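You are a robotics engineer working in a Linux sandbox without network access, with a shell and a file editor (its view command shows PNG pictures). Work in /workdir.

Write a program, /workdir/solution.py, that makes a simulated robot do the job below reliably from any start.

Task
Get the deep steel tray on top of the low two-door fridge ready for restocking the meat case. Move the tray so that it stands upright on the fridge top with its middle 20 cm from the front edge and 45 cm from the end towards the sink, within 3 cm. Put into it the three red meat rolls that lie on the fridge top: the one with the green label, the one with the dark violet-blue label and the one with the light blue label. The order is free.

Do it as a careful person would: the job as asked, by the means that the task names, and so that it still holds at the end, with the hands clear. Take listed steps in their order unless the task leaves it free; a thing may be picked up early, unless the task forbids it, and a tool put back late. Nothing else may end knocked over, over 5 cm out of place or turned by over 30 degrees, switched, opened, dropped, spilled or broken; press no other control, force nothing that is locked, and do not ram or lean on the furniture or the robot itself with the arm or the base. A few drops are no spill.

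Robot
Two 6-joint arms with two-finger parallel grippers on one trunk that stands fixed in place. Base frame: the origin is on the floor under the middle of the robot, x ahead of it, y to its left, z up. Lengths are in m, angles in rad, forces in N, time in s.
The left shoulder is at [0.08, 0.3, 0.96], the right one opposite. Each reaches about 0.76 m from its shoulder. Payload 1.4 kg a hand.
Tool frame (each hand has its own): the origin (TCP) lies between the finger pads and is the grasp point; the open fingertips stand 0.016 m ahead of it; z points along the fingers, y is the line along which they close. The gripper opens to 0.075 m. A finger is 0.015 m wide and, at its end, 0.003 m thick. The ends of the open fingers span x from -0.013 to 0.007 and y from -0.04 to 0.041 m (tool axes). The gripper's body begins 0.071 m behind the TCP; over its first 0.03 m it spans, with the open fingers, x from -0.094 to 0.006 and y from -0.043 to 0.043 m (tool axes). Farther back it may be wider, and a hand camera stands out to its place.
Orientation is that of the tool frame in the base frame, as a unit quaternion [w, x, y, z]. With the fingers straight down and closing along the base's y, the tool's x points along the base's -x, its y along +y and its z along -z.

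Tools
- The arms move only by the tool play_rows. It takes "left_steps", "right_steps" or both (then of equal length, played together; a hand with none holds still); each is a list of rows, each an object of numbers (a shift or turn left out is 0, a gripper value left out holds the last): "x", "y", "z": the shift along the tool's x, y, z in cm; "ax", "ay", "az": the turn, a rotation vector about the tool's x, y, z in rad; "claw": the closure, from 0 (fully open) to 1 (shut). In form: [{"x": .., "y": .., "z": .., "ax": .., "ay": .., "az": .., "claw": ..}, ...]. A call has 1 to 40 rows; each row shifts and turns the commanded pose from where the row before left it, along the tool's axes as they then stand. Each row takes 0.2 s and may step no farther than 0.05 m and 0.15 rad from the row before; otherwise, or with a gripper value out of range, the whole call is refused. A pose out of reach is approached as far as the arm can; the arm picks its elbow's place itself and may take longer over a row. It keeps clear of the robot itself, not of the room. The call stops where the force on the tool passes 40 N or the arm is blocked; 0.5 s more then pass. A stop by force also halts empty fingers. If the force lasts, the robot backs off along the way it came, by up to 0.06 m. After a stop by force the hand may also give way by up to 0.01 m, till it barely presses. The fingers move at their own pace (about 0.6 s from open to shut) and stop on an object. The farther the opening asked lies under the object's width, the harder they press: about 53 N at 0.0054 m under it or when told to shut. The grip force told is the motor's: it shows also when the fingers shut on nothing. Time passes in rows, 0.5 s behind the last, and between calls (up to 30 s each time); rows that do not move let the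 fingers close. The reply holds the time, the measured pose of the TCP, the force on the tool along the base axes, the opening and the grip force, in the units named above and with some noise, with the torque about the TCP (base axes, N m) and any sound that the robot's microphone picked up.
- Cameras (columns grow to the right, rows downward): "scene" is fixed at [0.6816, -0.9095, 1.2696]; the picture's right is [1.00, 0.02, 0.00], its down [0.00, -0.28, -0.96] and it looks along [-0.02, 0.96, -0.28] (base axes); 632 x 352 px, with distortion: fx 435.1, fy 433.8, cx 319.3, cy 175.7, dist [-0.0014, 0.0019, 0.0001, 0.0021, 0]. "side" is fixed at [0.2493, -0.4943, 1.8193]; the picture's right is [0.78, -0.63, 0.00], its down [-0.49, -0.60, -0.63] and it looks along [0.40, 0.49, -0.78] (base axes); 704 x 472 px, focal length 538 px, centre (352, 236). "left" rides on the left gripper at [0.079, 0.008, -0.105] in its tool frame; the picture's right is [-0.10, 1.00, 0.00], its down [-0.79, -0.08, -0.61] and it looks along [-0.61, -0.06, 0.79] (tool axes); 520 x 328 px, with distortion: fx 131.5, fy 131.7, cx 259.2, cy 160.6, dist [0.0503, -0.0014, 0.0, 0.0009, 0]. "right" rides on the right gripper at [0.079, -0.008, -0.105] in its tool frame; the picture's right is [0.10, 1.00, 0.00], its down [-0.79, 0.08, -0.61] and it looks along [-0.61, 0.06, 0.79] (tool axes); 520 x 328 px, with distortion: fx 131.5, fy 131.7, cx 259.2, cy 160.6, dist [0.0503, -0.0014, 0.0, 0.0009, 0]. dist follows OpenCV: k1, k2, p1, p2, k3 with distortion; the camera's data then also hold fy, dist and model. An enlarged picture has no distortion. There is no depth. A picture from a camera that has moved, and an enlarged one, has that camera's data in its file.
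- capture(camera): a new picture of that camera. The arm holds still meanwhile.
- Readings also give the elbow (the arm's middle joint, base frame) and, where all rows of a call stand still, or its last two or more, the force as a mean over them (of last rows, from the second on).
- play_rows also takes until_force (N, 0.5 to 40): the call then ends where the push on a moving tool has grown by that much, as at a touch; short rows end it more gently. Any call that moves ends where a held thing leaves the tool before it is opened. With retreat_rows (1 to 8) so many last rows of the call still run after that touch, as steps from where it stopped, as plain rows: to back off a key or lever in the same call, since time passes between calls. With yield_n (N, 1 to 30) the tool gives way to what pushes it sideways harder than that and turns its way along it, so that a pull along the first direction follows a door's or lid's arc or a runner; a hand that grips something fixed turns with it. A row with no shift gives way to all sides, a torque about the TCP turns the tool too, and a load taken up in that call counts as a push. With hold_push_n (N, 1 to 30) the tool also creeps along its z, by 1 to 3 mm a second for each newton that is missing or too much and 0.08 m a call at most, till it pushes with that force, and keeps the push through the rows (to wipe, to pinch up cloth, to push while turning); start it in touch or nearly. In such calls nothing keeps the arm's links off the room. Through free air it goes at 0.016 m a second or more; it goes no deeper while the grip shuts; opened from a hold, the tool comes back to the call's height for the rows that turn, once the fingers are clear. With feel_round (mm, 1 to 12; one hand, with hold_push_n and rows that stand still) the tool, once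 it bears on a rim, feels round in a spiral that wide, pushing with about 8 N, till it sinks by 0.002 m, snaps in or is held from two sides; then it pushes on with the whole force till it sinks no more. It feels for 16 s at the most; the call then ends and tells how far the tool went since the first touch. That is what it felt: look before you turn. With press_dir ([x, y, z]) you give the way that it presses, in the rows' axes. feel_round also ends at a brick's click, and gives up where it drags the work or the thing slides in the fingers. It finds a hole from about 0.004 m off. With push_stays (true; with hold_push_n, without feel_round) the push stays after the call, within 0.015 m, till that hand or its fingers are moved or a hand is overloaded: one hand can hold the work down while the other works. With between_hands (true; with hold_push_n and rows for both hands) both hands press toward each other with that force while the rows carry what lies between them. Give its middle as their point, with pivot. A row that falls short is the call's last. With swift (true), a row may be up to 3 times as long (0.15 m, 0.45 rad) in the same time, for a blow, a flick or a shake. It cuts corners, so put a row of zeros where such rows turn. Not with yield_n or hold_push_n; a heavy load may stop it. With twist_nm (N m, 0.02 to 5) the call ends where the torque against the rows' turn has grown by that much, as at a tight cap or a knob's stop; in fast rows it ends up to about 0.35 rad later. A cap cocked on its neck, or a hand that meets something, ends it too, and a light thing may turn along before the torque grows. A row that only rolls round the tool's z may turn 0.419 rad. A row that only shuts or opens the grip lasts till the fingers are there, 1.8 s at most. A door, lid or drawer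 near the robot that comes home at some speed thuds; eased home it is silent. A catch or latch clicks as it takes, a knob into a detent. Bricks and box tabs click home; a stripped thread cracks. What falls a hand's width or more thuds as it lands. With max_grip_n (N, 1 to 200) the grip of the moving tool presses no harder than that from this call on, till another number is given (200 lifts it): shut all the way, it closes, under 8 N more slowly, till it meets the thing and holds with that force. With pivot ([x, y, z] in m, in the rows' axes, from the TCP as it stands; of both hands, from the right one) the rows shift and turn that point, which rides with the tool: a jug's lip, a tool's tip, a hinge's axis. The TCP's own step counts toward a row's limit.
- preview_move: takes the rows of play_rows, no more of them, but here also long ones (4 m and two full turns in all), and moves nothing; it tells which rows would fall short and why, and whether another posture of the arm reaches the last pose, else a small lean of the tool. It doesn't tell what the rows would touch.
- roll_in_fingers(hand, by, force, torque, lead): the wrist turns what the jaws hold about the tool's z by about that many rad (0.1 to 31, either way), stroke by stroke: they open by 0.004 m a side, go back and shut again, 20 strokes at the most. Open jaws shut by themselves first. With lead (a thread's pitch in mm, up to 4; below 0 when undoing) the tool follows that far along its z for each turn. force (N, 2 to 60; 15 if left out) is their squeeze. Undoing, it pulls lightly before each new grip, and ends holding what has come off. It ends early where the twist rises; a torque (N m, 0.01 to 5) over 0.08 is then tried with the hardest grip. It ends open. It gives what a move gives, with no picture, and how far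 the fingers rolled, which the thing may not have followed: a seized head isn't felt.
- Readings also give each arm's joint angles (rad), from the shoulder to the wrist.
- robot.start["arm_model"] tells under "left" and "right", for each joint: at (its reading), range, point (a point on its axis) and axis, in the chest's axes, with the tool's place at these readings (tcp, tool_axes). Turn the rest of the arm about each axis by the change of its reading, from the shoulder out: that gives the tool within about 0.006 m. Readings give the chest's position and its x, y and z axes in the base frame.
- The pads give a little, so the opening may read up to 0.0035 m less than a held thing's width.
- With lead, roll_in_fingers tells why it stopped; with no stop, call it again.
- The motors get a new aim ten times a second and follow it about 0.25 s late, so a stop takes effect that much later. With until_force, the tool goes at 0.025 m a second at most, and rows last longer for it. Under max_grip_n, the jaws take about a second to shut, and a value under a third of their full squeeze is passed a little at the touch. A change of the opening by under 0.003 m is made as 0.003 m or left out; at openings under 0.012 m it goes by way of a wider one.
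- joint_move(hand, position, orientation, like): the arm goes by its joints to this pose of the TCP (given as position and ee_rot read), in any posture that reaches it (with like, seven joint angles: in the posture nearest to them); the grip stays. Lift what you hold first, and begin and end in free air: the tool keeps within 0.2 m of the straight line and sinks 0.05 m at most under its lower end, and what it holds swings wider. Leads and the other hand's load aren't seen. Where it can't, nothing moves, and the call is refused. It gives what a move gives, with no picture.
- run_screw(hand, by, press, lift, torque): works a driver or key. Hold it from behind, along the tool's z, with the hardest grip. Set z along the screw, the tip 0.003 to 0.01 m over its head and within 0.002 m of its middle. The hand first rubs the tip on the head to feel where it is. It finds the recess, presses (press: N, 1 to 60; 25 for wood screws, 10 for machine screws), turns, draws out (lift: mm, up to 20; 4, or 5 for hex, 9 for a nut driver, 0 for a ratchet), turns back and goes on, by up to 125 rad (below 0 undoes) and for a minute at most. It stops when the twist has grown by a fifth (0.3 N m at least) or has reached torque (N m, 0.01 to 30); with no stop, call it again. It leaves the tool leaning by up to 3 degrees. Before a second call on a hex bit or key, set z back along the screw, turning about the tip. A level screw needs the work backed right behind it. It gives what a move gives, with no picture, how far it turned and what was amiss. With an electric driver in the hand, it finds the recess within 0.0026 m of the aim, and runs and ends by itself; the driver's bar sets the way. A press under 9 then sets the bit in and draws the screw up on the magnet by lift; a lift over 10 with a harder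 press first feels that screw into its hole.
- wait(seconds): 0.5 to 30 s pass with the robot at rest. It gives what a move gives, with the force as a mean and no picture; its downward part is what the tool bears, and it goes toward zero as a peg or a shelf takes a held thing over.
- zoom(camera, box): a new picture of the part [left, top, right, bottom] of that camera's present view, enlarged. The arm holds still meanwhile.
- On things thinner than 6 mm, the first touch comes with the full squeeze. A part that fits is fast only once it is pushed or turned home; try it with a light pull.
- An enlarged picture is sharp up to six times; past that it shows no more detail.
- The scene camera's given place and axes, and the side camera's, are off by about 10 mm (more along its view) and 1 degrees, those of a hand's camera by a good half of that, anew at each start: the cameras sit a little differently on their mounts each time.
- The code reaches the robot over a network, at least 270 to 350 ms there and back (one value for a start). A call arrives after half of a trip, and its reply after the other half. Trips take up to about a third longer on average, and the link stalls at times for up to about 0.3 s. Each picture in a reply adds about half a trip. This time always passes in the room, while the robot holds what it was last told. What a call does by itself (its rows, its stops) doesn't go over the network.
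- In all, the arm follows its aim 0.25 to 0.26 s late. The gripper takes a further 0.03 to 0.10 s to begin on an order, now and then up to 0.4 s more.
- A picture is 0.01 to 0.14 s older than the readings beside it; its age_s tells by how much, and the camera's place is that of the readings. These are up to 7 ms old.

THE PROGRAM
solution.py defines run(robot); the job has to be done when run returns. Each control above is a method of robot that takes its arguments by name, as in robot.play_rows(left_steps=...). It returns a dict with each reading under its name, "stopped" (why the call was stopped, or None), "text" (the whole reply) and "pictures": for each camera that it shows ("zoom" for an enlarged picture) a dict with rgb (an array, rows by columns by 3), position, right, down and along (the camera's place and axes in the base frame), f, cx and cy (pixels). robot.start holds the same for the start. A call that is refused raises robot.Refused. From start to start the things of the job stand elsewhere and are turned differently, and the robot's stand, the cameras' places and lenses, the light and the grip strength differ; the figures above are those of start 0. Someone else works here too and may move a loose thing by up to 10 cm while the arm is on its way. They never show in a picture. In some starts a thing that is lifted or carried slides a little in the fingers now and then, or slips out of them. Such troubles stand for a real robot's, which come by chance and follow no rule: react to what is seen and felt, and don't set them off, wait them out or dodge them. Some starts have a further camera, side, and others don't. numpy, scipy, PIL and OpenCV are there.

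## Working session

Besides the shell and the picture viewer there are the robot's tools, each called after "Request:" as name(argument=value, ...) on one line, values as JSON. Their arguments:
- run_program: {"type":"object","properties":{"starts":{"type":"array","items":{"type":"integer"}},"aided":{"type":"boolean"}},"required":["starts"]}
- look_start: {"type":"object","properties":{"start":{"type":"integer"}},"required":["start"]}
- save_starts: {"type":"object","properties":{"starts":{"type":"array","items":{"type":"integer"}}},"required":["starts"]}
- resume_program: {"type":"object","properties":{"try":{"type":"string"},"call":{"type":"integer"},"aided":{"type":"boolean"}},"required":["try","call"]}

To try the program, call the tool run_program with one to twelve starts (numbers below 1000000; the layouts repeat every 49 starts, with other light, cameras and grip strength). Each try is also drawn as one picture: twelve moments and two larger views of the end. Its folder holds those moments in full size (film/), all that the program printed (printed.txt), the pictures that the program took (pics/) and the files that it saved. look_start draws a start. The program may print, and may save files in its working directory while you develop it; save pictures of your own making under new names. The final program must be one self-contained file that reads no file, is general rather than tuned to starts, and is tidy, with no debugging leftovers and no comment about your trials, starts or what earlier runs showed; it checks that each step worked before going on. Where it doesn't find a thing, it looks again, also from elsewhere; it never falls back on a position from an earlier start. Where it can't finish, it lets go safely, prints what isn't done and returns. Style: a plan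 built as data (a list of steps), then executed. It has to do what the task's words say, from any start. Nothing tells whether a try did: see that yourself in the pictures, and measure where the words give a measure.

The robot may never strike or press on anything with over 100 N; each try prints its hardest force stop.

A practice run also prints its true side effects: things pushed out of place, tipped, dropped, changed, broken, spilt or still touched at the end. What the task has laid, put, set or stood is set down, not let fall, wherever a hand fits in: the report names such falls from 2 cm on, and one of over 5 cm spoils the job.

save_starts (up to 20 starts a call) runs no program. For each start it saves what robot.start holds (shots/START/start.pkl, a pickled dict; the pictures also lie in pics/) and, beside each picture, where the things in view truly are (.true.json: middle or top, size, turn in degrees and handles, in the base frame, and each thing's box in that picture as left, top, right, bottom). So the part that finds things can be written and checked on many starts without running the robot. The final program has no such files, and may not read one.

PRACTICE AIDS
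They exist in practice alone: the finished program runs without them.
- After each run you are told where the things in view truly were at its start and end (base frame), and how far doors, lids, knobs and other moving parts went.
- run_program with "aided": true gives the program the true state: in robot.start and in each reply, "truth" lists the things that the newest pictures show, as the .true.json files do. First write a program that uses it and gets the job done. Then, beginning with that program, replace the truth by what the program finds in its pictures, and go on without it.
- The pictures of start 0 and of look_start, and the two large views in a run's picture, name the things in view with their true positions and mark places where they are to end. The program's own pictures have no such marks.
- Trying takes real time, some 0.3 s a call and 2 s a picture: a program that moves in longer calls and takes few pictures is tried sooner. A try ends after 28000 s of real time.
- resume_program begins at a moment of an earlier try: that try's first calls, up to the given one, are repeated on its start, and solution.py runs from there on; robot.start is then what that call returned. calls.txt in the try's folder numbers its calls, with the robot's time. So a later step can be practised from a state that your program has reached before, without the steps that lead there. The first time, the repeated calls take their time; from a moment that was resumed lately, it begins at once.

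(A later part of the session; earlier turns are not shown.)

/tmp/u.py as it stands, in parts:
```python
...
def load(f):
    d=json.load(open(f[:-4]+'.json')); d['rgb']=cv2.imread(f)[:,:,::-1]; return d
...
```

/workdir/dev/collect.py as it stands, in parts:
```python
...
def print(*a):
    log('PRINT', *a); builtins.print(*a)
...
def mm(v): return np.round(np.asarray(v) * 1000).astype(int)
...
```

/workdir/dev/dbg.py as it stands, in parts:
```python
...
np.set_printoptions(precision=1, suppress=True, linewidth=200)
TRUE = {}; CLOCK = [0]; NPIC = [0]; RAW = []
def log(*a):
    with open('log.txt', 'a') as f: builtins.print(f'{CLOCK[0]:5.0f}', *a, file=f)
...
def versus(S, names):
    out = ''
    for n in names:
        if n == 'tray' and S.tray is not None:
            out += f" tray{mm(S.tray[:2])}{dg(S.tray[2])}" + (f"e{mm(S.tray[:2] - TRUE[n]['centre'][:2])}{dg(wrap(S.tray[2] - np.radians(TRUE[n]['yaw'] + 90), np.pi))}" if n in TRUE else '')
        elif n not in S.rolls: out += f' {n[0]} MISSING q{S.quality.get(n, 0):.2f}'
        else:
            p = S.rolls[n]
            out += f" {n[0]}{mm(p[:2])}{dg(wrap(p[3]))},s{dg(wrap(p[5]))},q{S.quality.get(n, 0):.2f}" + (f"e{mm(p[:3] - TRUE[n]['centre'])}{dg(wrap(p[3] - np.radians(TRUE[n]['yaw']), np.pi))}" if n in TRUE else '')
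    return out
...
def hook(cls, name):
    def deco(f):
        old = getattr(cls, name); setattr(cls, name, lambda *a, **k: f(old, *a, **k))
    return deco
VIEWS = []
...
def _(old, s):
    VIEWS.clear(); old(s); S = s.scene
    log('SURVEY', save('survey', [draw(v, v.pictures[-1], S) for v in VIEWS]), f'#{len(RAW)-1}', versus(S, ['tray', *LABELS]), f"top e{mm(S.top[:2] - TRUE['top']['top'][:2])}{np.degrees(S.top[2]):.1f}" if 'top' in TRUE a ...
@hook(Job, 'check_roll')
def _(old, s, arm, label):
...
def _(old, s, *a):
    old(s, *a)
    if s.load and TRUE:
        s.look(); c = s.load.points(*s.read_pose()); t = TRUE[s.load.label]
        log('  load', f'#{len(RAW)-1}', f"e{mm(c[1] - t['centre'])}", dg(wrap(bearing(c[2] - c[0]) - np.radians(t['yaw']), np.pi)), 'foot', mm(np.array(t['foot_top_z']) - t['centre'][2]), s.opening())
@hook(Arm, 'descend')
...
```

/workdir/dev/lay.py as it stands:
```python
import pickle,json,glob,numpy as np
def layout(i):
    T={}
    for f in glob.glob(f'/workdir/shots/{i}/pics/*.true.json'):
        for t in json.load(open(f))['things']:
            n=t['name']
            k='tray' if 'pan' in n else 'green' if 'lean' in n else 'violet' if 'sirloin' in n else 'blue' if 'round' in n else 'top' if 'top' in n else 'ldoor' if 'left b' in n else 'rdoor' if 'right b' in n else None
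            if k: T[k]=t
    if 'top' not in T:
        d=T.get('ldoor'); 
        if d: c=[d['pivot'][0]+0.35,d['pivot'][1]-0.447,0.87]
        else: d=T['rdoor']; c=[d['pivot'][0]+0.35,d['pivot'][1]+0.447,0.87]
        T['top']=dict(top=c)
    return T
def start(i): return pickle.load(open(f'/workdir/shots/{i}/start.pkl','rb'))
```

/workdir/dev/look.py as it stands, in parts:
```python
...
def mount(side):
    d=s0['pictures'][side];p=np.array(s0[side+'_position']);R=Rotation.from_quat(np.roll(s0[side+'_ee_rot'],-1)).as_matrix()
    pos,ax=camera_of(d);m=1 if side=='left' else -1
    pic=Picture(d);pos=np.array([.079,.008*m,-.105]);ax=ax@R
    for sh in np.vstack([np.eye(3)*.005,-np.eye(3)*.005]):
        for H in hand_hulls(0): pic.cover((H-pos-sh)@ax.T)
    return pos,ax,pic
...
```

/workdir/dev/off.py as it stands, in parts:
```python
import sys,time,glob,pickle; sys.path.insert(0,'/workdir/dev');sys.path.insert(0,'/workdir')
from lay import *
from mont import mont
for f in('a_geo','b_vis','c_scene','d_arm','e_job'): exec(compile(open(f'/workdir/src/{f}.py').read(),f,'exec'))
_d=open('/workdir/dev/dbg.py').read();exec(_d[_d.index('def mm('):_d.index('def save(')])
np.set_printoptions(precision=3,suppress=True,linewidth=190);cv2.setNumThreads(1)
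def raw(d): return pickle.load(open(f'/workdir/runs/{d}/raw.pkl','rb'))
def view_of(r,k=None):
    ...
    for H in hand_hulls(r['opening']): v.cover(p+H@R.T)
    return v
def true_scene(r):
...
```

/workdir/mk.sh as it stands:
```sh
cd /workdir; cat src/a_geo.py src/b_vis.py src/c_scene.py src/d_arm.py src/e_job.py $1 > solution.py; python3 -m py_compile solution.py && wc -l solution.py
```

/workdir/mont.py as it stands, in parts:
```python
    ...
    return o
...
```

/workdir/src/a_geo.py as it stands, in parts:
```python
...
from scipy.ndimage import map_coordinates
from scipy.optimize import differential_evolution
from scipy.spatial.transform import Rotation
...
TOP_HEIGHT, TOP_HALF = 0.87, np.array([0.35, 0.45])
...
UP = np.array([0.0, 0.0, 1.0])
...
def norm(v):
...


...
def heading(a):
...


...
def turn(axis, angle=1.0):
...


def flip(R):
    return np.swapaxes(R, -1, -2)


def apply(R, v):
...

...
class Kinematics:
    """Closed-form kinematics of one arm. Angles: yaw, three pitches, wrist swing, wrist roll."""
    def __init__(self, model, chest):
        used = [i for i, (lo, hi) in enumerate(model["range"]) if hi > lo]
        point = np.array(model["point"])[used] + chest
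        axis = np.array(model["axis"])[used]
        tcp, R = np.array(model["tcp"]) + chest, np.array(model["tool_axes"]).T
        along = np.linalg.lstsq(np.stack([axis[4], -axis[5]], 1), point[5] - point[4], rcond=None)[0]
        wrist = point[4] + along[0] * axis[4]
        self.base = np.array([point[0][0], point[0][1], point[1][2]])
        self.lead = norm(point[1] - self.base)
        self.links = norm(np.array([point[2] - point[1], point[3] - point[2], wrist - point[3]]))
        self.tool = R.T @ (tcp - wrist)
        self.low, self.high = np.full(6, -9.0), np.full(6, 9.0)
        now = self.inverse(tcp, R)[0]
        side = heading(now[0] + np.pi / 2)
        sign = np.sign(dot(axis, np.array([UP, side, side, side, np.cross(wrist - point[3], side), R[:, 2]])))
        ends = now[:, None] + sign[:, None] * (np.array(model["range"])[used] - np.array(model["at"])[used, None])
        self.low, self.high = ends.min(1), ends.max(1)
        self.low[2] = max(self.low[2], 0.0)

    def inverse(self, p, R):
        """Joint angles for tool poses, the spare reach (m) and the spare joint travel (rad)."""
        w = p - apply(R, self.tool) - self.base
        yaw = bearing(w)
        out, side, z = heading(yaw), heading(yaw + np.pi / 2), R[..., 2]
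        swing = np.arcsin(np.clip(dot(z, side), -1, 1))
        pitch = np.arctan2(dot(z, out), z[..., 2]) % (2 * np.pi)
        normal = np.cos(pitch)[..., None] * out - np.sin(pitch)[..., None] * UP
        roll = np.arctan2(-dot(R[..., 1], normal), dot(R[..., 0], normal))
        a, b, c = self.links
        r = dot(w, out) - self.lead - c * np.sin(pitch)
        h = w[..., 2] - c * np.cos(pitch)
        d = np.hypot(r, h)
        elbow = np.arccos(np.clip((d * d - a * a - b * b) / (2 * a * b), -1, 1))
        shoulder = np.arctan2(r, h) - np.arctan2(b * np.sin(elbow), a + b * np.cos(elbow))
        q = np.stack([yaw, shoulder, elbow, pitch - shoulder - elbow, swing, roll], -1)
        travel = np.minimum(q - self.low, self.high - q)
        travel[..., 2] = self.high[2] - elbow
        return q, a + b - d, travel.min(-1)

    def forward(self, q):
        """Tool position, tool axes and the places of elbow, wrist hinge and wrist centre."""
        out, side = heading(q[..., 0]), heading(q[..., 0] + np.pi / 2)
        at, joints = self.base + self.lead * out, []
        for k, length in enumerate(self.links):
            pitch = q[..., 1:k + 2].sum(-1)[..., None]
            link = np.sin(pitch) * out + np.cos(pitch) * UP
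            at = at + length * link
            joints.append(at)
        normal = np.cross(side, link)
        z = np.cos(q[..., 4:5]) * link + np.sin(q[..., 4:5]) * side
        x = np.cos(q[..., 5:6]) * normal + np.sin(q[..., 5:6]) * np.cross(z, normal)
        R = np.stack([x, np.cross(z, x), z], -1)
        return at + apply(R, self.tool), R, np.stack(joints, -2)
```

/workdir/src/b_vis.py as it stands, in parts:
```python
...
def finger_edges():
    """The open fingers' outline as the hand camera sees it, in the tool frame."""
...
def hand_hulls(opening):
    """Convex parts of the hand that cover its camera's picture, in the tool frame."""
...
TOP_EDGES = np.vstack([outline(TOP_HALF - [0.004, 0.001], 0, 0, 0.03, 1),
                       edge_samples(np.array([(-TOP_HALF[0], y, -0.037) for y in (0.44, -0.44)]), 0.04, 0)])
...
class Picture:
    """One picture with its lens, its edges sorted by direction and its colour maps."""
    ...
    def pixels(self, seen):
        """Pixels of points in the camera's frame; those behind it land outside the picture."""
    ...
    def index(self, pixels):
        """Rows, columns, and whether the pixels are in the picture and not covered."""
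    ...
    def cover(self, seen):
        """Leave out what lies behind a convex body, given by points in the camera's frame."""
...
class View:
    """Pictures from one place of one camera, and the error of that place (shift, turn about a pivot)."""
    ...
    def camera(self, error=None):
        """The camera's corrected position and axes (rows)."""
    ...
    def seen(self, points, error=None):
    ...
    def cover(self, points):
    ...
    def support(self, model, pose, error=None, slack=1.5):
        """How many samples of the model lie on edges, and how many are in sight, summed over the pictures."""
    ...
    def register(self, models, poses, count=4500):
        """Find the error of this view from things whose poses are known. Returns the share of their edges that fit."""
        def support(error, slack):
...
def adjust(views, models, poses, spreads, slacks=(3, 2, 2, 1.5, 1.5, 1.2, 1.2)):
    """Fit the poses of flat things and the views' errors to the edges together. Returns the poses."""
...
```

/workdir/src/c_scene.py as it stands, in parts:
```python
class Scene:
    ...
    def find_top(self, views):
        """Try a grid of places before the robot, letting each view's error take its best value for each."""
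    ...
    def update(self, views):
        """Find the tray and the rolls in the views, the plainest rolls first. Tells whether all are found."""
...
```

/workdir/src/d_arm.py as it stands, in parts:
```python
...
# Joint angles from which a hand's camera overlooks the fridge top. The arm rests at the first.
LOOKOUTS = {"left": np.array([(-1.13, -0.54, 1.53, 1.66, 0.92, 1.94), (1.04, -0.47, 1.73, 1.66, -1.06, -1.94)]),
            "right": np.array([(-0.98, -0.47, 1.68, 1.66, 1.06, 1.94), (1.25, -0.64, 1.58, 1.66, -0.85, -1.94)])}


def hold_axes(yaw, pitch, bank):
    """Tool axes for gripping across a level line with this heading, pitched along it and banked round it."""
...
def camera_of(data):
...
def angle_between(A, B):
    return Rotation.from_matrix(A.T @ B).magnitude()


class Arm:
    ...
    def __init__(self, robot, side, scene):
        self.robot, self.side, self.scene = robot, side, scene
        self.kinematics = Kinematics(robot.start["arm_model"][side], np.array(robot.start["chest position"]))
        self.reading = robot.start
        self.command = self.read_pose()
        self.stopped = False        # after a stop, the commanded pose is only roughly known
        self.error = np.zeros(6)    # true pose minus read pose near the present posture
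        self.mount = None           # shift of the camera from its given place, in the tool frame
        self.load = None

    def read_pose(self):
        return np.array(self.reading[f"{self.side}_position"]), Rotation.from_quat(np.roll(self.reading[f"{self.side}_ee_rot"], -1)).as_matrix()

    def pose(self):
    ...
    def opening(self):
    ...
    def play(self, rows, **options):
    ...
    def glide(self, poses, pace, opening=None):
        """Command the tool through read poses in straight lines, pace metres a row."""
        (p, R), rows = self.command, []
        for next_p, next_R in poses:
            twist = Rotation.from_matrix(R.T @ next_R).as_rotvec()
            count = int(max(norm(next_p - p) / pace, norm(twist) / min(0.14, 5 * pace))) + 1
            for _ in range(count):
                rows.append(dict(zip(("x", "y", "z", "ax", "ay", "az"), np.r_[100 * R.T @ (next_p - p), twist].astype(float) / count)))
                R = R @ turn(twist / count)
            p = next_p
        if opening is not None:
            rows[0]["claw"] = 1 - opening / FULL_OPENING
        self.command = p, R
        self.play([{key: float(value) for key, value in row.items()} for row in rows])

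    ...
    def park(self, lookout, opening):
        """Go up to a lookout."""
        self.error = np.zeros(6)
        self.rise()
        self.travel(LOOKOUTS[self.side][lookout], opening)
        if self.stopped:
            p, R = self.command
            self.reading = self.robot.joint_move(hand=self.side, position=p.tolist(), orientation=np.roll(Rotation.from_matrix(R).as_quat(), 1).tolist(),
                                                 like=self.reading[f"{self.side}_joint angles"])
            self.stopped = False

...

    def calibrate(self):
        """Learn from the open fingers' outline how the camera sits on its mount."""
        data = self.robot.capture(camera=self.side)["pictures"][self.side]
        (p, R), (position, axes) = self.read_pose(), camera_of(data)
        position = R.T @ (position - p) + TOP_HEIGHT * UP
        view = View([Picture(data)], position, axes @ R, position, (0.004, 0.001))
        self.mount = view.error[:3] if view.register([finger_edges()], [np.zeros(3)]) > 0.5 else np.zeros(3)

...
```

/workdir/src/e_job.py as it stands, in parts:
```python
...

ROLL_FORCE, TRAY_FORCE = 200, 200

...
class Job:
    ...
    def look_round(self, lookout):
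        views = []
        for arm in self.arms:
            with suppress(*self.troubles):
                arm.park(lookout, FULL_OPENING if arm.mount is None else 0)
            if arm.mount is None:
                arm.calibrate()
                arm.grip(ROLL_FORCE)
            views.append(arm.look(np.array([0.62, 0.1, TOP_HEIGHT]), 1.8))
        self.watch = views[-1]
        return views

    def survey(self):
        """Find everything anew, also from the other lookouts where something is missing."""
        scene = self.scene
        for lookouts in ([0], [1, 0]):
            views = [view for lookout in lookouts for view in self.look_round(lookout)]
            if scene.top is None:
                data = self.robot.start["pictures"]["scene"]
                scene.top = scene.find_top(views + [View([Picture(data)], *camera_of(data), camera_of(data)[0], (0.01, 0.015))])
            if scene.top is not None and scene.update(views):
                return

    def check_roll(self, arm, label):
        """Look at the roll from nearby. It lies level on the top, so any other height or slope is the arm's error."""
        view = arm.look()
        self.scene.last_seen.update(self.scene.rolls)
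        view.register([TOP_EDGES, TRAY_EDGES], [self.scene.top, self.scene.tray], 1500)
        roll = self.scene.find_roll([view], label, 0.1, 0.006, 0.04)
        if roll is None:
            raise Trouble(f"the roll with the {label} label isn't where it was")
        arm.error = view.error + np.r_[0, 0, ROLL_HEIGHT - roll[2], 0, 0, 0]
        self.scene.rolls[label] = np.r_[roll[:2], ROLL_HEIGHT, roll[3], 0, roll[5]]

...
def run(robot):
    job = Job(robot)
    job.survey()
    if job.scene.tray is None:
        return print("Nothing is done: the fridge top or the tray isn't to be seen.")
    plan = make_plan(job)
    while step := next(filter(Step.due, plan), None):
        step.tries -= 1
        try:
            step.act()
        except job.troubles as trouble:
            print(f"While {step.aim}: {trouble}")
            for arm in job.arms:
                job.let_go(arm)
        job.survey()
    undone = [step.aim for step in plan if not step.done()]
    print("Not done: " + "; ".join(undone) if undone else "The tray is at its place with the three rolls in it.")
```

```bash
cd /workdir && export OMP_NUM_THREADS=1 OPENBLAS_NUM_THREADS=1; cp -r src src_016; python3 - <<'E'
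import re
def sub(f,a,b,n=1):
    s=open(f).read(); assert s.count(a)>=1,(f,a); assert n==0 or s.count(a)==n,(f,a,s.count(a)); open(f,'w').write(s.replace(a,b))
A,B,C,D,E=[f'src/{n}.py' for n in('a_geo','b_vis','c_scene','d_arm','e_job')]
sub(A,'import differential_evolution','import differential_evolution, least_squares')
sub(A,'''        self.low, self.high = np.full(6, -9.0), np.full(6, 9.0)
''','''        self.low, self.high = np.full(6, -9.0), np.full(6, 9.0)
        self.bias = np.zeros(9)    # true minus read joint angles, and a shift of the whole arm
''')
sub(A,"w = p - apply(R, self.tool) - self.base\n","w = p - apply(R, self.tool) - self.base - self.bias[6:]\n")
sub(A,"swing, roll], -1)\n","swing, roll], -1) - self.bias[:6]\n")
sub(A,"travel[..., 2] = self.high[2] - elbow","travel[..., 2] = self.high[2] - q[..., 2]")
sub(A,'''        out, side = heading(q[..., 0]), heading(q[..., 0] + np.pi / 2)
        at, joints = self.base + self.lead * out, []''','''        q = q + self.bias[:6]
        out, side = heading(q[..., 0]), heading(q[..., 0] + np.pi / 2)
        at, joints = self.base + self.bias[6:] + self.lead * out, []''')
sub(A,'''def flip(R):''','''def rotation_vector(R):
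    return Rotation.from_matrix(R).as_rotvec()


def flip(R):''')
sub(D,'''LOOKOUTS = {"left": np.array([(-1.13, -0.54, 1.53, 1.66, 0.92, 1.94), (1.04, -0.47, 1.73, 1.66, -1.06, -1.94)]),
            "right": np.array([(-0.98, -0.47, 1.68, 1.66, 1.06, 1.94), (1.25, -0.64, 1.58, 1.66, -0.85, -1.94)])}
''','''LOOKOUTS = {"left": np.array([(-1.13, -0.54, 1.53, 1.66, 0.92, 1.94), (1.04, -0.47, 1.73, 1.66, -1.06, -1.94),
                              (0.45, -0.27, 0.55, 1.66, -0.19, 1.25), (0.68, 0.55, 0.53, 1.66, -1.05, -1.94)]),
            "right": np.array([(-0.98, -0.47, 1.68, 1.66, 1.06, 1.94), (1.25, -0.64, 1.58, 1.66, -0.85, -1.94),
                               (-0.45, -0.27, 0.55, 1.66, 0.19, -1.25), (-0.68, 0.55, 0.53, 1.66, 1.05, 1.94)])}
BIAS_SPREAD = np.array([0.014, 0.014, 0.018, 0.07, 0.045, 0.05, 0.01, 0.01, 0.006])
''')
sub(D,"return Rotation.from_matrix(A.T @ B).magnitude()","return norm(rotation_vector(A.T @ B))")
sub(D,'''        self.kinematics = Kinematics(robot.start["arm_model"][side], np.array(robot.start["chest position"]))
''','''        self.told, self.kinematics = (Kinematics(robot.start["arm_model"][side], np.array(robot.start["chest position"])) for _ in range(2))
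''')
sub(D,'''        self.error = np.zeros(6)    # true pose minus read pose near the present posture
        self.mount = None           # shift of the camera from its given place, in the tool frame
''','''        self.error = np.zeros(6)    # what a close look shows the read pose to be off near the present posture
        self.mount = None           # the camera's position and axes in the tool frame
''')
sub(D,'''    def read_pose(self):
        return np.array(self.reading[f"{self.side}_position"]), Rotation.from_quat(np.roll(self.reading[f"{self.side}_ee_rot"], -1)).as_matrix()
''','''    def told_pose(self):
        return np.array(self.reading[f"{self.side}_position"]), Rotation.from_quat(np.roll(self.reading[f"{self.side}_ee_rot"], -1)).as_matrix()

    def as_told(self, p, R):
        return self.told.forward(self.kinematics.inverse(p, R)[0])[:2]

    def read_pose(self):
        """The pose that the robot tells, corrected for the bias of its readings."""
        return self.kinematics.forward(self.told.inverse(*self.told_pose())[0])[:2]
''')
sub(D,'''        (p, R), rows = self.command, []
        for next_p, next_R in poses:
            twist = Rotation.from_matrix(R.T @ next_R).as_rotvec()
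''','''        (p, R), rows = self.as_told(*self.command), []
        for next_p, next_R in (self.as_told(*pose) for pose in poses):
            twist = rotation_vector(R.T @ next_R)
''')
sub(D,"        self.command = p, R\n        self.play(","        self.command = poses[-1]\n        self.play(")
sub(D,"            p, R = self.command\n            self.reading = self.robot.joint_move","            p, R = self.as_told(*self.command)\n            self.reading = self.robot.joint_move")
s=open(D).read();s=s[:s.index('    def calibrate(self):')]+'''    def learn_mount(self):
        """Learn from the open fingers' outline how the camera sits on the hand."""
        data = self.robot.capture(camera=self.side)["pictures"][self.side]
        (p, R), (position, axes) = self.told_pose(), camera_of(data)
        position = R.T @ (position - p)
        view = View([Picture(data)], position + TOP_HEIGHT * UP, axes @ R, position + TOP_HEIGHT * UP, (0.004, 0.001))
        self.mount = position + view.error[:3] * (view.register([finger_edges()], [np.zeros(3)]) > 0.5), axes @ R

    def learn_bias(self, views):
        """Find the bias of the readings that explains where the camera truly was in these views."""
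        def misses(bias):
            self.kinematics.bias = bias
            p, R, _ = self.kinematics.forward(q)
            return np.r_[np.ravel(p - true_p) / 0.003, np.ravel(rotation_vector(R @ flip(true_R))) / 0.012, bias / BIAS_SPREAD]

        def tool(position, axes):
            return position - axes.T @ self.mount[1] @ self.mount[0], axes.T @ self.mount[1]

        q = np.array([self.kinematics.inverse(*tool(view.position, view.axes))[0] for view in views])
        true_p, true_R = map(np.array, zip(*(tool(*view.camera()) for view in views)))
        commanded = self.kinematics.inverse(*self.command)[0]
        self.kinematics.bias = least_squares(misses, self.kinematics.bias, x_scale=BIAS_SPREAD, loss="soft_l1", f_scale=2).x
        self.command = self.kinematics.forward(commanded)[:2]

    def look(self, detail=None, enlargement=2.25):
        """The view of the hand camera, with an enlarged picture round a point of detail."""
        data = self.robot.capture(camera=self.side)["pictures"][self.side]
        p, R = self.read_pose()
        doubt = (p, (0.006, 0.025)) if self.kinematics.bias.any() else (p - R @ self.kinematics.tool, (0.012, 0.07))
        view = View([Picture(data)], p + R @ self.mount[0], self.mount[1] @ R.T, *doubt)
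        if detail is not None:
            half = np.array(view.pictures[0].size) / (2 * enlargement)
            middle = np.clip(view.pictures[0].pixels(view.seen(detail[None]))[0], half, view.pictures[0].size - half)
            box = np.r_[middle - half, middle + half].astype(int).tolist()
            view.pictures.append(Picture(self.robot.zoom(camera=self.side, box=box)["pictures"]["zoom"]))
        for hull in hand_hulls(self.opening()):
            view.cover(p + hull @ R.T)
        return view

'''
open(D,'w').write(s)
sub(E,"arm.calibrate()","arm.learn_mount()")
s=open(E).read();a=s.index('    def survey(self):');b=s.index('    def check_roll')
s=s[:a]+'''    def get_bearings(self):
        """Find the fridge top, and learn each arm's bias from how the top looks from its lookouts. Tells whether that worked."""
        rounds = [self.look_round(lookout) for lookout in (2, 1, 3, 0)]
        data = self.robot.capture(camera="scene")["pictures"]["scene"]
        self.scene.top = top = self.scene.find_top(rounds[-1] + [View([Picture(data)], *camera_of(data), camera_of(data)[0], (0.01, 0.015))])
        for arm, views in zip(self.arms, zip(*rounds)):
            views = [view for view in views if top is not None and view.register([TOP_EDGES], [top]) > 0.4]
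            if len(views) < 2:
                return False
            adjust(views, [TOP_EDGES], [top], [(1e-4, 1e-4, 1e-4)])
            arm.learn_bias(views)
        return True

    def survey(self):
        """Find the tray and the rolls anew, also from other lookouts where something is missing."""
        for lookouts in ([0], [1, 0]):
            if self.scene.update([view for lookout in lookouts for view in self.look_round(lookout)]):
                return

'''+s[b:]
s=s.replace('''    job.survey()
    if job.scene.tray is None:''','''    if job.get_bearings() or job.get_bearings():
        job.survey()
    if job.scene.tray is None:''')
open(E,'w').write(s)
E
cat > dev/e12.py <<'E'
# synthetic test of get_bearings on the four-lookout data
exec(open('/workdir/dev/off.py').read())
s0=start(0)
class Fake:
    Refused=KeyError
    def __init__(s,st): s.start=st
    def capture(s,camera): return s.start
def trial(n,seed,scale):
    d=f'016_start{n}';R=raw(d);E={e['k']:e for e in pickle.load(open(f'/tmp/err_{d}.pkl','rb'))};st=start(n)
    job=Job(Fake(st));rng=np.random.default_rng(seed);plant={}
    for arm in job.arms:
        k=Kinematics(st['arm_model'][arm.side],np.array(st['chest position']));b=np.r_[rng.normal(size=6)*np.radians([.5,.5,.7,2.5,1.5,2])*scale,0,0,0];k.bias=b
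        q0=arm.told.inverse(*arm.told_pose())[0];h=k.forward(q0)[0]-arm.told.forward(q0)[0];b[6:]=-h*min(1,.012/max(norm(h),1e-9));plant[arm.side]=k
    it=iter(range(8))
    def look_round(l):
        vs=[]
        for arm in job.arms:
            i=next(it);r=R[i];p,RR=r['pose'];arm.mount=RR.T@(r['position']-p),r['axes']@RR;v=view_of(r)
            if scale:
                e=E[i]['error'];p,RR=arm.told.forward(plant[arm.side].inverse(p+e[:3],turn(e[3:])@RR)[0])[:2]
            vs.append(View(v.pictures,p+RR@arm.mount[0],arm.mount[1]@RR.T,p-RR@arm.kinematics.tool,(.012,.07)));vs[-1].i=i;ALL.append(vs[-1])
        return vs
    ALL=[];job.look_round=look_round;t=time.process_time();ok=job.get_bearings();T=true_scene(R[0]).top
    out=f'{n} {seed} {ok} {time.process_time()-t:.0f}s top {mm(job.scene.top-T) if job.scene.top is not None else None}'
    if ok:
      dt=np.r_[(job.scene.top-T)[:2],0]
      for arm in job.arms:
        cams=[]
        for v in ALL:
            r=R[v.i]
            if r['side']==arm.side:
                w=view_of(r,1);w.error=E[v.i]['error'];cams.append(norm(v.camera()[0]-dt-w.camera()[0]))
        q=arm.told.inverse(np.array([.6,.1 if arm.side=='left' else -.1,.92]),hold_axes(0,.3,0))[0]
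        out+=f'\n    {arm.side:5s} cams {mm(cams)} bias {np.degrees(arm.kinematics.bias[:6]).round(1)}{mm(arm.kinematics.bias[6:])}'
        if scale: out+=f' planted {np.degrees(plant[arm.side].bias[:6]).round(1)} miss {mm(arm.kinematics.forward(q)[0]-dt-plant[arm.side].forward(q)[0])}'
    print(out,flush=True)
from multiprocessing import Pool
if __name__=='__main__':
    sc=float(sys.argv[1])
    Pool(2).starmap(trial,[(n,n+100*k,sc) for k in range(int(sys.argv[2])) for n in(24,26,5,33,0,37)])
E
python3 dev/e12.py 0 1; python3 dev/e12.py 2.5 1
```

```text
26 26 True 9s top [ 1  2 -1]
    left  cams [4 5 3 0] bias [-0.1  0.2 -0.3 -1.6  0.8 -0.4][-5  1  0]
    right cams [2 4 1 1] bias [-0.5 -0.  -0.1  0.9  1.8 -1. ][ 5  1 -2]
24 24 True 10s top [-6  2  0]
    left  cams [1 3 7 2] bias [ 0.3  0.4 -0.1  1.6  0.2  2.6][ 0  1 -2]
    right cams [10 51  2  1] bias [1.4 0.6 0.2 8.3 0.8 0.4][ 5 -5  0]
5 5 True 9s top [ 4 -9  2]
    left  cams [4 3 7 4] bias [ 0.5  0.5 -0.1  0.6 -1.1  3.3][ 5 -9  1]
    right cams [3 3 3 1] bias [-0.1  0.  -0.2 -2.5  0.2 -1.8][-4 -8 -2]
33 33 True 9s top [-12   4   3]
    left  cams [5 2 9 3] bias [ 0.9  0.7 -0.   3.4 -2.2 -2.6][0 8 0]
    right cams [3 2 4 2] bias [ 0.4  0.3 -0.3  2.  -0.8  1.8][-5  1 -1]
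0 0 True 10s top [ 0 -3  0]
    left  cams [ 3  5 12  3] bias [-0.1  0.5 -0.2  2.7 -0.3 -2.6][ 9  0 -1]
    right cams [5 2 1 1] bias [-0.6  0.1 -0.6 -3.   0.9  1.1][-11  -3   0]
37 37 True 10s top [-1 -6 -4]
    left  cams [ 4  9 12  6] bias [ 0.3  0.4 -0.4 -1.3 -1.4  0.2][-9 -2 -1]
    right cams [10  1  2  4] bias [ 0.5  0.1  0.5  0.5 -2.8 -0.4][ 1 -2  1]
26 26 True 9s top [-3 -6  3]
    left  cams [5 8 6 3] bias [-2.1 -2.3  0.5 10.   4.7 -2.1][ 5 -7 -7] planted [-2.4 -3.8  2.   9.8  5.  -2.1] miss [-1  1 -8]
    right cams [4 3 2 3] bias [-0.   0.   1.5  5.9  0.3  3.5][10 -8 -2] planted [-0.1 -0.4  2.4  5.4  0.2  3.5] miss [ 1 -1 -1]
24 24 True 9s top [10  4 -4]
    left  cams [ 4  5 10  3] bias [ 1.2  0.3 -1.  -2.  -1.1 -1.3][ 1  4 -1] planted [ 1.7  0.4 -2.  -1.2 -1.3 -1.1] miss [ 1  1 -1]
    right cams [4 5 5 2] bias [ 0.4 -1.   0.3 -6.  -0.5  4.4][-1  2 -4] planted [ 0.7 -1.6  1.7 -7.  -0.7  4.4] miss [ 0 -2 -5]
5 5 True 9s top [  2 -17   2]
    left  cams [11  6 10  4] bias [-1.1 -1.1 -0.3  2.1  4.1  0.4][  5 -18  -9] planted [-1.  -1.7 -0.4  2.6  4.3  0.5] miss [-1  4 -6]
    right cams [ 6 16  3  1] bias [-0.5  0.3  0.7  9.2  0.9 -5.8][  8 -11  -1] planted [-0.7 -1.   1.3 10.2  1.  -6.2] miss [-2  8 -6]
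33 33 True 9s top [-5 -4 -4]
    left  cams [ 4  4 11  1] bias [ 0.1  0.1 -0.2  0.8 -5.8  4.8][ 2 10 -4] planted [ 0.5 -0.7  1.   0.3 -5.9  5. ] miss [ 0  0 -5]
    right cams [4 2 3 3] bias [-0.3  1.3  1.8  2.5 -4.  -3.3][4 3 0] planted [-0.1  0.8  3.2  1.7 -4.  -3.4] miss [-1  1 -2]
37 37 True 9s top [ 4 -9 -3]
    left  cams [ 9  6 27 12] bias [ 0.6 -0.9 -0.   2.5  3.   2.3][ 4 -9 -2] planted [ 1.1 -0.6 -2.3  4.1  3.6  2.6] miss [-6  1 -1]
    right cams [15  3  1  3] bias [-3.2 -1.3  0.9  8.9 -5.7  4.9][13 -9  0] planted [-3.2 -1.9  1.1  9.3 -5.6  4.9] miss [-1  2 -2]
0 0 True 10s top [-3 -2  0]
    left  cams [ 3  4 12  2] bias [-0.   0.3  0.2  1.1 -1.9  1.5][ 7  3 -2] planted [ 0.2 -0.2  1.1  0.7 -2.   1.8] miss [ 1  0 -4]
    right cams [2 1 2 0] bias [ 1.2  0.8 -0.4 -8.3 -2.2  0. ][-14  -2   3] planted [ 1.6  1.2 -1.2 -7.9 -2.3  0.2] miss [ 2 -2  1]
```

```bash
cd /workdir && python3 - <<'E'
s=open('dev/dbg.py').read()
s=s.replace("@hook(Job, 'check_roll')","""@hook(Job, 'get_bearings')
def _(old, s):
    VIEWS.clear(); r = old(s); S = s.scene
    log('BEARINGS', r, *[f'{a.side} {np.degrees(a.kinematics.bias[:6])}{mm(a.kinematics.bias[6:])}' for a in s.arms], f"top e{mm(S.top[:2] - TRUE['top']['top'][:2])}{np.degrees(S.top[2]):.1f}" if 'top' in TRUE and S.top is not None else S.top)
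    if S.top is not None: log('   shares', ['%.2f' % np.divide(*v.support(TOP_EDGES, S.top)) for v in VIEWS])
    if 'top' in TRUE and S.top is not None: OFF[:2] = S.top[:2] - TRUE['top']['top'][:2]
    return r
@hook(Job, 'check_roll')""")
s=s.replace("TRUE = {};","OFF = np.zeros(3); TRUE = {};")
s=s.replace("mm(S.tray[:2] - TRUE[n]['centre'][:2])","mm(S.tray[:2] - OFF[:2] - TRUE[n]['centre'][:2])").replace("mm(p[:3] - TRUE[n]['centre'])","mm(p[:3] - OFF - TRUE[n]['centre'])").replace("mm(c[1] - t['centre'])","mm(c[1] - OFF - t['centre'])")
s=s.replace(""", f"top e{mm(S.top[:2] - TRUE['top']['top'][:2])}{np.degrees(S.top[2]):.1f}" if 'top' in TRUE and S.top is not None and NPIC[0] == 1 else '')""",")")
open('dev/dbg.py','w').write(s)
s=open('src/e_job.py').read().replace("ROLL_FORCE, TRAY_FORCE = 200, 200","ROLL_FORCE, TRAY_FORCE = 45, 200");open('src/e_job.py','w').write(s)
E
sh mk.sh dev/dbg.py; grep -n -B6 -A3 "short by" runs/015_start5/log.txt | cut -c1-260
```

```text
1329 solution.py
62-  439 MOVE TRAY [549 127]
63-  452   tray d20 #32  tray[490 298]-1e[ 3 -4]0 0.65
64-  458   down left [1.486, 0.63, -0.841, 0.264, 0.037, 1.0] miss [ 0 -1  1] 1 cmd [-2  2 -5]
65-  461   grip left 0.0177 58.0
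66-  461   tray d21 #33  tray[490 298]-1e[ 3 -4]0 0.63
67-  469   slide [  60 -171    0] [  60 -174    0] [-1  0 -1]
68:  472    ! left hand out of reach, approached as far as the arm can: row 1 (row 1: the arm can't take that pose from this posture; short by 0.0 m and 0.052 rad)
69-  472 PRINT While setting the tray at its place: the left arm was stopped: out of reach
70-  485 SURVEY d22 #35  tray[544 126]-3e[ 3 -3]0 g[541  31]177,s11,q0.53e[ 7 -5 -1]0 v[550 208]174,s-72,q0.35e[ 7 -2 -2]0 l[541 116]-5,s5,q0.56e[ 3 -3  1]0 
71-  485 PRINT The tray is at its place with the three rolls in it.
```

Request:
run_program(starts=[24,11,14,42], aided=true)

```text
start 24: the program ran to its end; ended at 621 s after 281 calls; force stops 0; side effects: none; picture: runs/017_start24/film.png
truly, at the start (base frame, m): steel pan middle [0.527, 0.27, 0.92], turned -90.0 degrees; bench fridge top top [0.698, 0.13, 0.87], turned -90.0 degrees; one-pound lean beef roll middle [0.599, -0.224, 0.901], turned -101.0 degrees; one-pound ground sirloin roll middle [0.425, -0.113, 0.901], turned 135.0 degrees; one-pound ground round roll middle [0.819, -0.228, 0.901], turned 114.0 degrees; left bench fridge door middle [0.37, 0.353, 0.546], turned to 0.0 degrees (shut 0.0, open 105.0); right bench fridge door middle [0.37, -0.093, 0.546], turned to 0.0 degrees (shut 0.0, open 105.0)
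truly, at the end (base frame, m): steel pan middle [0.541, 0.138, 0.92], turned -92.0 degrees; bench fridge top top [0.698, 0.13, 0.87], turned -90.0 degrees; one-pound lean beef roll middle [0.544, 0.215, 0.905], turned 175.0 degrees; one-pound ground sirloin roll middle [0.562, 0.042, 0.905], turned 163.0 degrees; one-pound ground round roll middle [0.549, 0.134, 0.905], turned 178.0 degrees
truly, parts that move: left bench fridge door turns from 0 (shut) to 105 (open) degrees: 0 at the start, 0 to 0 on the way, 0 at the end; right bench fridge door turns from 0 (shut) to 105 (open) degrees: 0 at the start, 0 to 0 on the way, 0 at the end
While putting the roll with the light blue label into the tray: the right hand finds no way down
The tray is at its place with the three rolls in it.

start 11: the program ran to its end; ended at 719 s after 299 calls; force stops 0; side effects: none; picture: runs/017_start11/film.png
truly, at the start (base frame, m): steel pan middle [0.693, 0.189, 0.92], turned -90.0 degrees; bench fridge top top [0.698, 0.08, 0.87], turned -90.0 degrees; one-pound lean beef roll middle [0.574, -0.293, 0.901], turned 56.0 degrees; one-pound ground sirloin roll middle [0.525, -0.065, 0.901], turned -180.0 degrees; one-pound ground round roll middle [0.83, -0.186, 0.901], turned -62.0 degrees; left bench fridge door middle [0.37, 0.303, 0.546], turned to 0.0 degrees (shut 0.0, open 105.0); right bench fridge door middle [0.37, -0.143, 0.546], turned to 0.0 degrees (shut 0.0, open 105.0)
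truly, at the end (base frame, m): steel pan middle [0.547, 0.087, 0.92], turned -91.0 degrees; bench fridge top top [0.698, 0.08, 0.87], turned -90.0 degrees; one-pound lean beef roll middle [0.536, -0.007, 0.905], turned 2.0 degrees; one-pound ground sirloin roll middle [0.556, 0.179, 0.905], turned 179.0 degrees; one-pound ground round roll middle [0.547, 0.063, 0.905], turned -2.0 degrees
truly, parts that move: left bench fridge door turns from 0 (shut) to 105 (open) degrees: 0 at the start, 0 to 0 on the way, 0 at the end; right bench fridge door turns from 0 (shut) to 105 (open) degrees: 0 at the start, 0 to 0 on the way, 0 at the end; lid release turns from 0 (shut) to 14 (open) degrees: -0 at the start, -0 to -0 on the way, -0 at the end
While putting the roll with the green label into the tray: the left arm was stopped: out of reach
The tray is at its place with the three rolls in it.

start 14: the program ran to its end; ended at 549 s after 246 calls; force stops 0; side effects: none; picture: runs/017_start14/film.png
truly, at the start (base frame, m): steel pan middle [0.533, 0.306, 0.92], turned -90.0 degrees; bench fridge top top [0.698, 0.13, 0.87], turned -90.0 degrees; one-pound lean beef roll middle [0.634, -0.179, 0.901], turned 67.0 degrees; one-pound ground sirloin roll middle [0.455, -0.096, 0.901], turned 139.0 degrees; one-pound ground round roll middle [0.835, -0.201, 0.901], turned -172.0 degrees; log card middle [0.55, 0.76, 0.88], turned -86.0 degrees; left bench fridge door middle [0.37, 0.353, 0.546], turned to 0.0 degrees (shut 0.0, open 105.0); right bench fridge door middle [0.37, -0.093, 0.546], turned to 0.0 degrees (shut 0.0, open 105.0)
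truly, at the end (base frame, m): steel pan middle [0.551, 0.136, 0.92], turned -86.0 degrees; bench fridge top top [0.698, 0.13, 0.87], turned -90.0 degrees; one-pound lean beef roll middle [0.55, 0.234, 0.905], turned 1.0 degrees; one-pound ground sirloin roll middle [0.578, 0.057, 0.905], turned 165.0 degrees; one-pound ground round roll middle [0.563, 0.138, 0.905], turned -178.0 degrees
truly, parts that move: left bench fridge door turns from 0 (shut) to 105 (open) degrees: 0 at the start, 0 to 0 on the way, 0 at the end; right bench fridge door turns from 0 (shut) to 105 (open) degrees: 0 at the start, 0 to 0 on the way, 0 at the end; lid release turns from 0 (shut) to 14 (open) degrees: -0 at the start, -0 to -0 on the way, -0 at the end
The tray is at its place with the three rolls in it.

start 42: the program ran to its end; ended at 610 s after 265 calls; force stops 0; side effects: none; picture: runs/017_start42/film.png
truly, at the start (base frame, m): steel pan middle [0.509, 0.234, 0.92], turned -90.0 degrees; bench fridge top top [0.648, 0.08, 0.87], turned -90.0 degrees; one-pound lean beef roll middle [0.569, -0.246, 0.901], turned 48.0 degrees; one-pound ground sirloin roll middle [0.449, -0.04, 0.901], turned -136.0 degrees; one-pound ground round roll middle [0.805, -0.169, 0.901], turned -57.0 degrees
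truly, at the end (base frame, m): steel pan middle [0.491, 0.08, 0.92], turned -91.0 degrees; bench fridge top top [0.648, 0.08, 0.87], turned -90.0 degrees; one-pound lean beef roll middle [0.486, 0.005, 0.905], turned 1.0 degrees; one-pound ground sirloin roll middle [0.486, 0.154, 0.905], turned 175.0 degrees; one-pound ground round roll middle [0.477, 0.082, 0.905], turned -1.0 degrees
truly, parts that move: lid release turns from 0 (shut) to 14 (open) degrees: -0 at the start, -0 to -0 on the way, -0 at the end; left bench fridge door turns from 0 (shut) to 105 (open) degrees: 0 at the start, 0 to 0 on the way, 0 at the end; right bench fridge door turns from 0 (shut) to 105 (open) degrees: 0 at the start, 0 to 0 on the way, 0 at the end
The tray is at its place with the three rolls in it.
```

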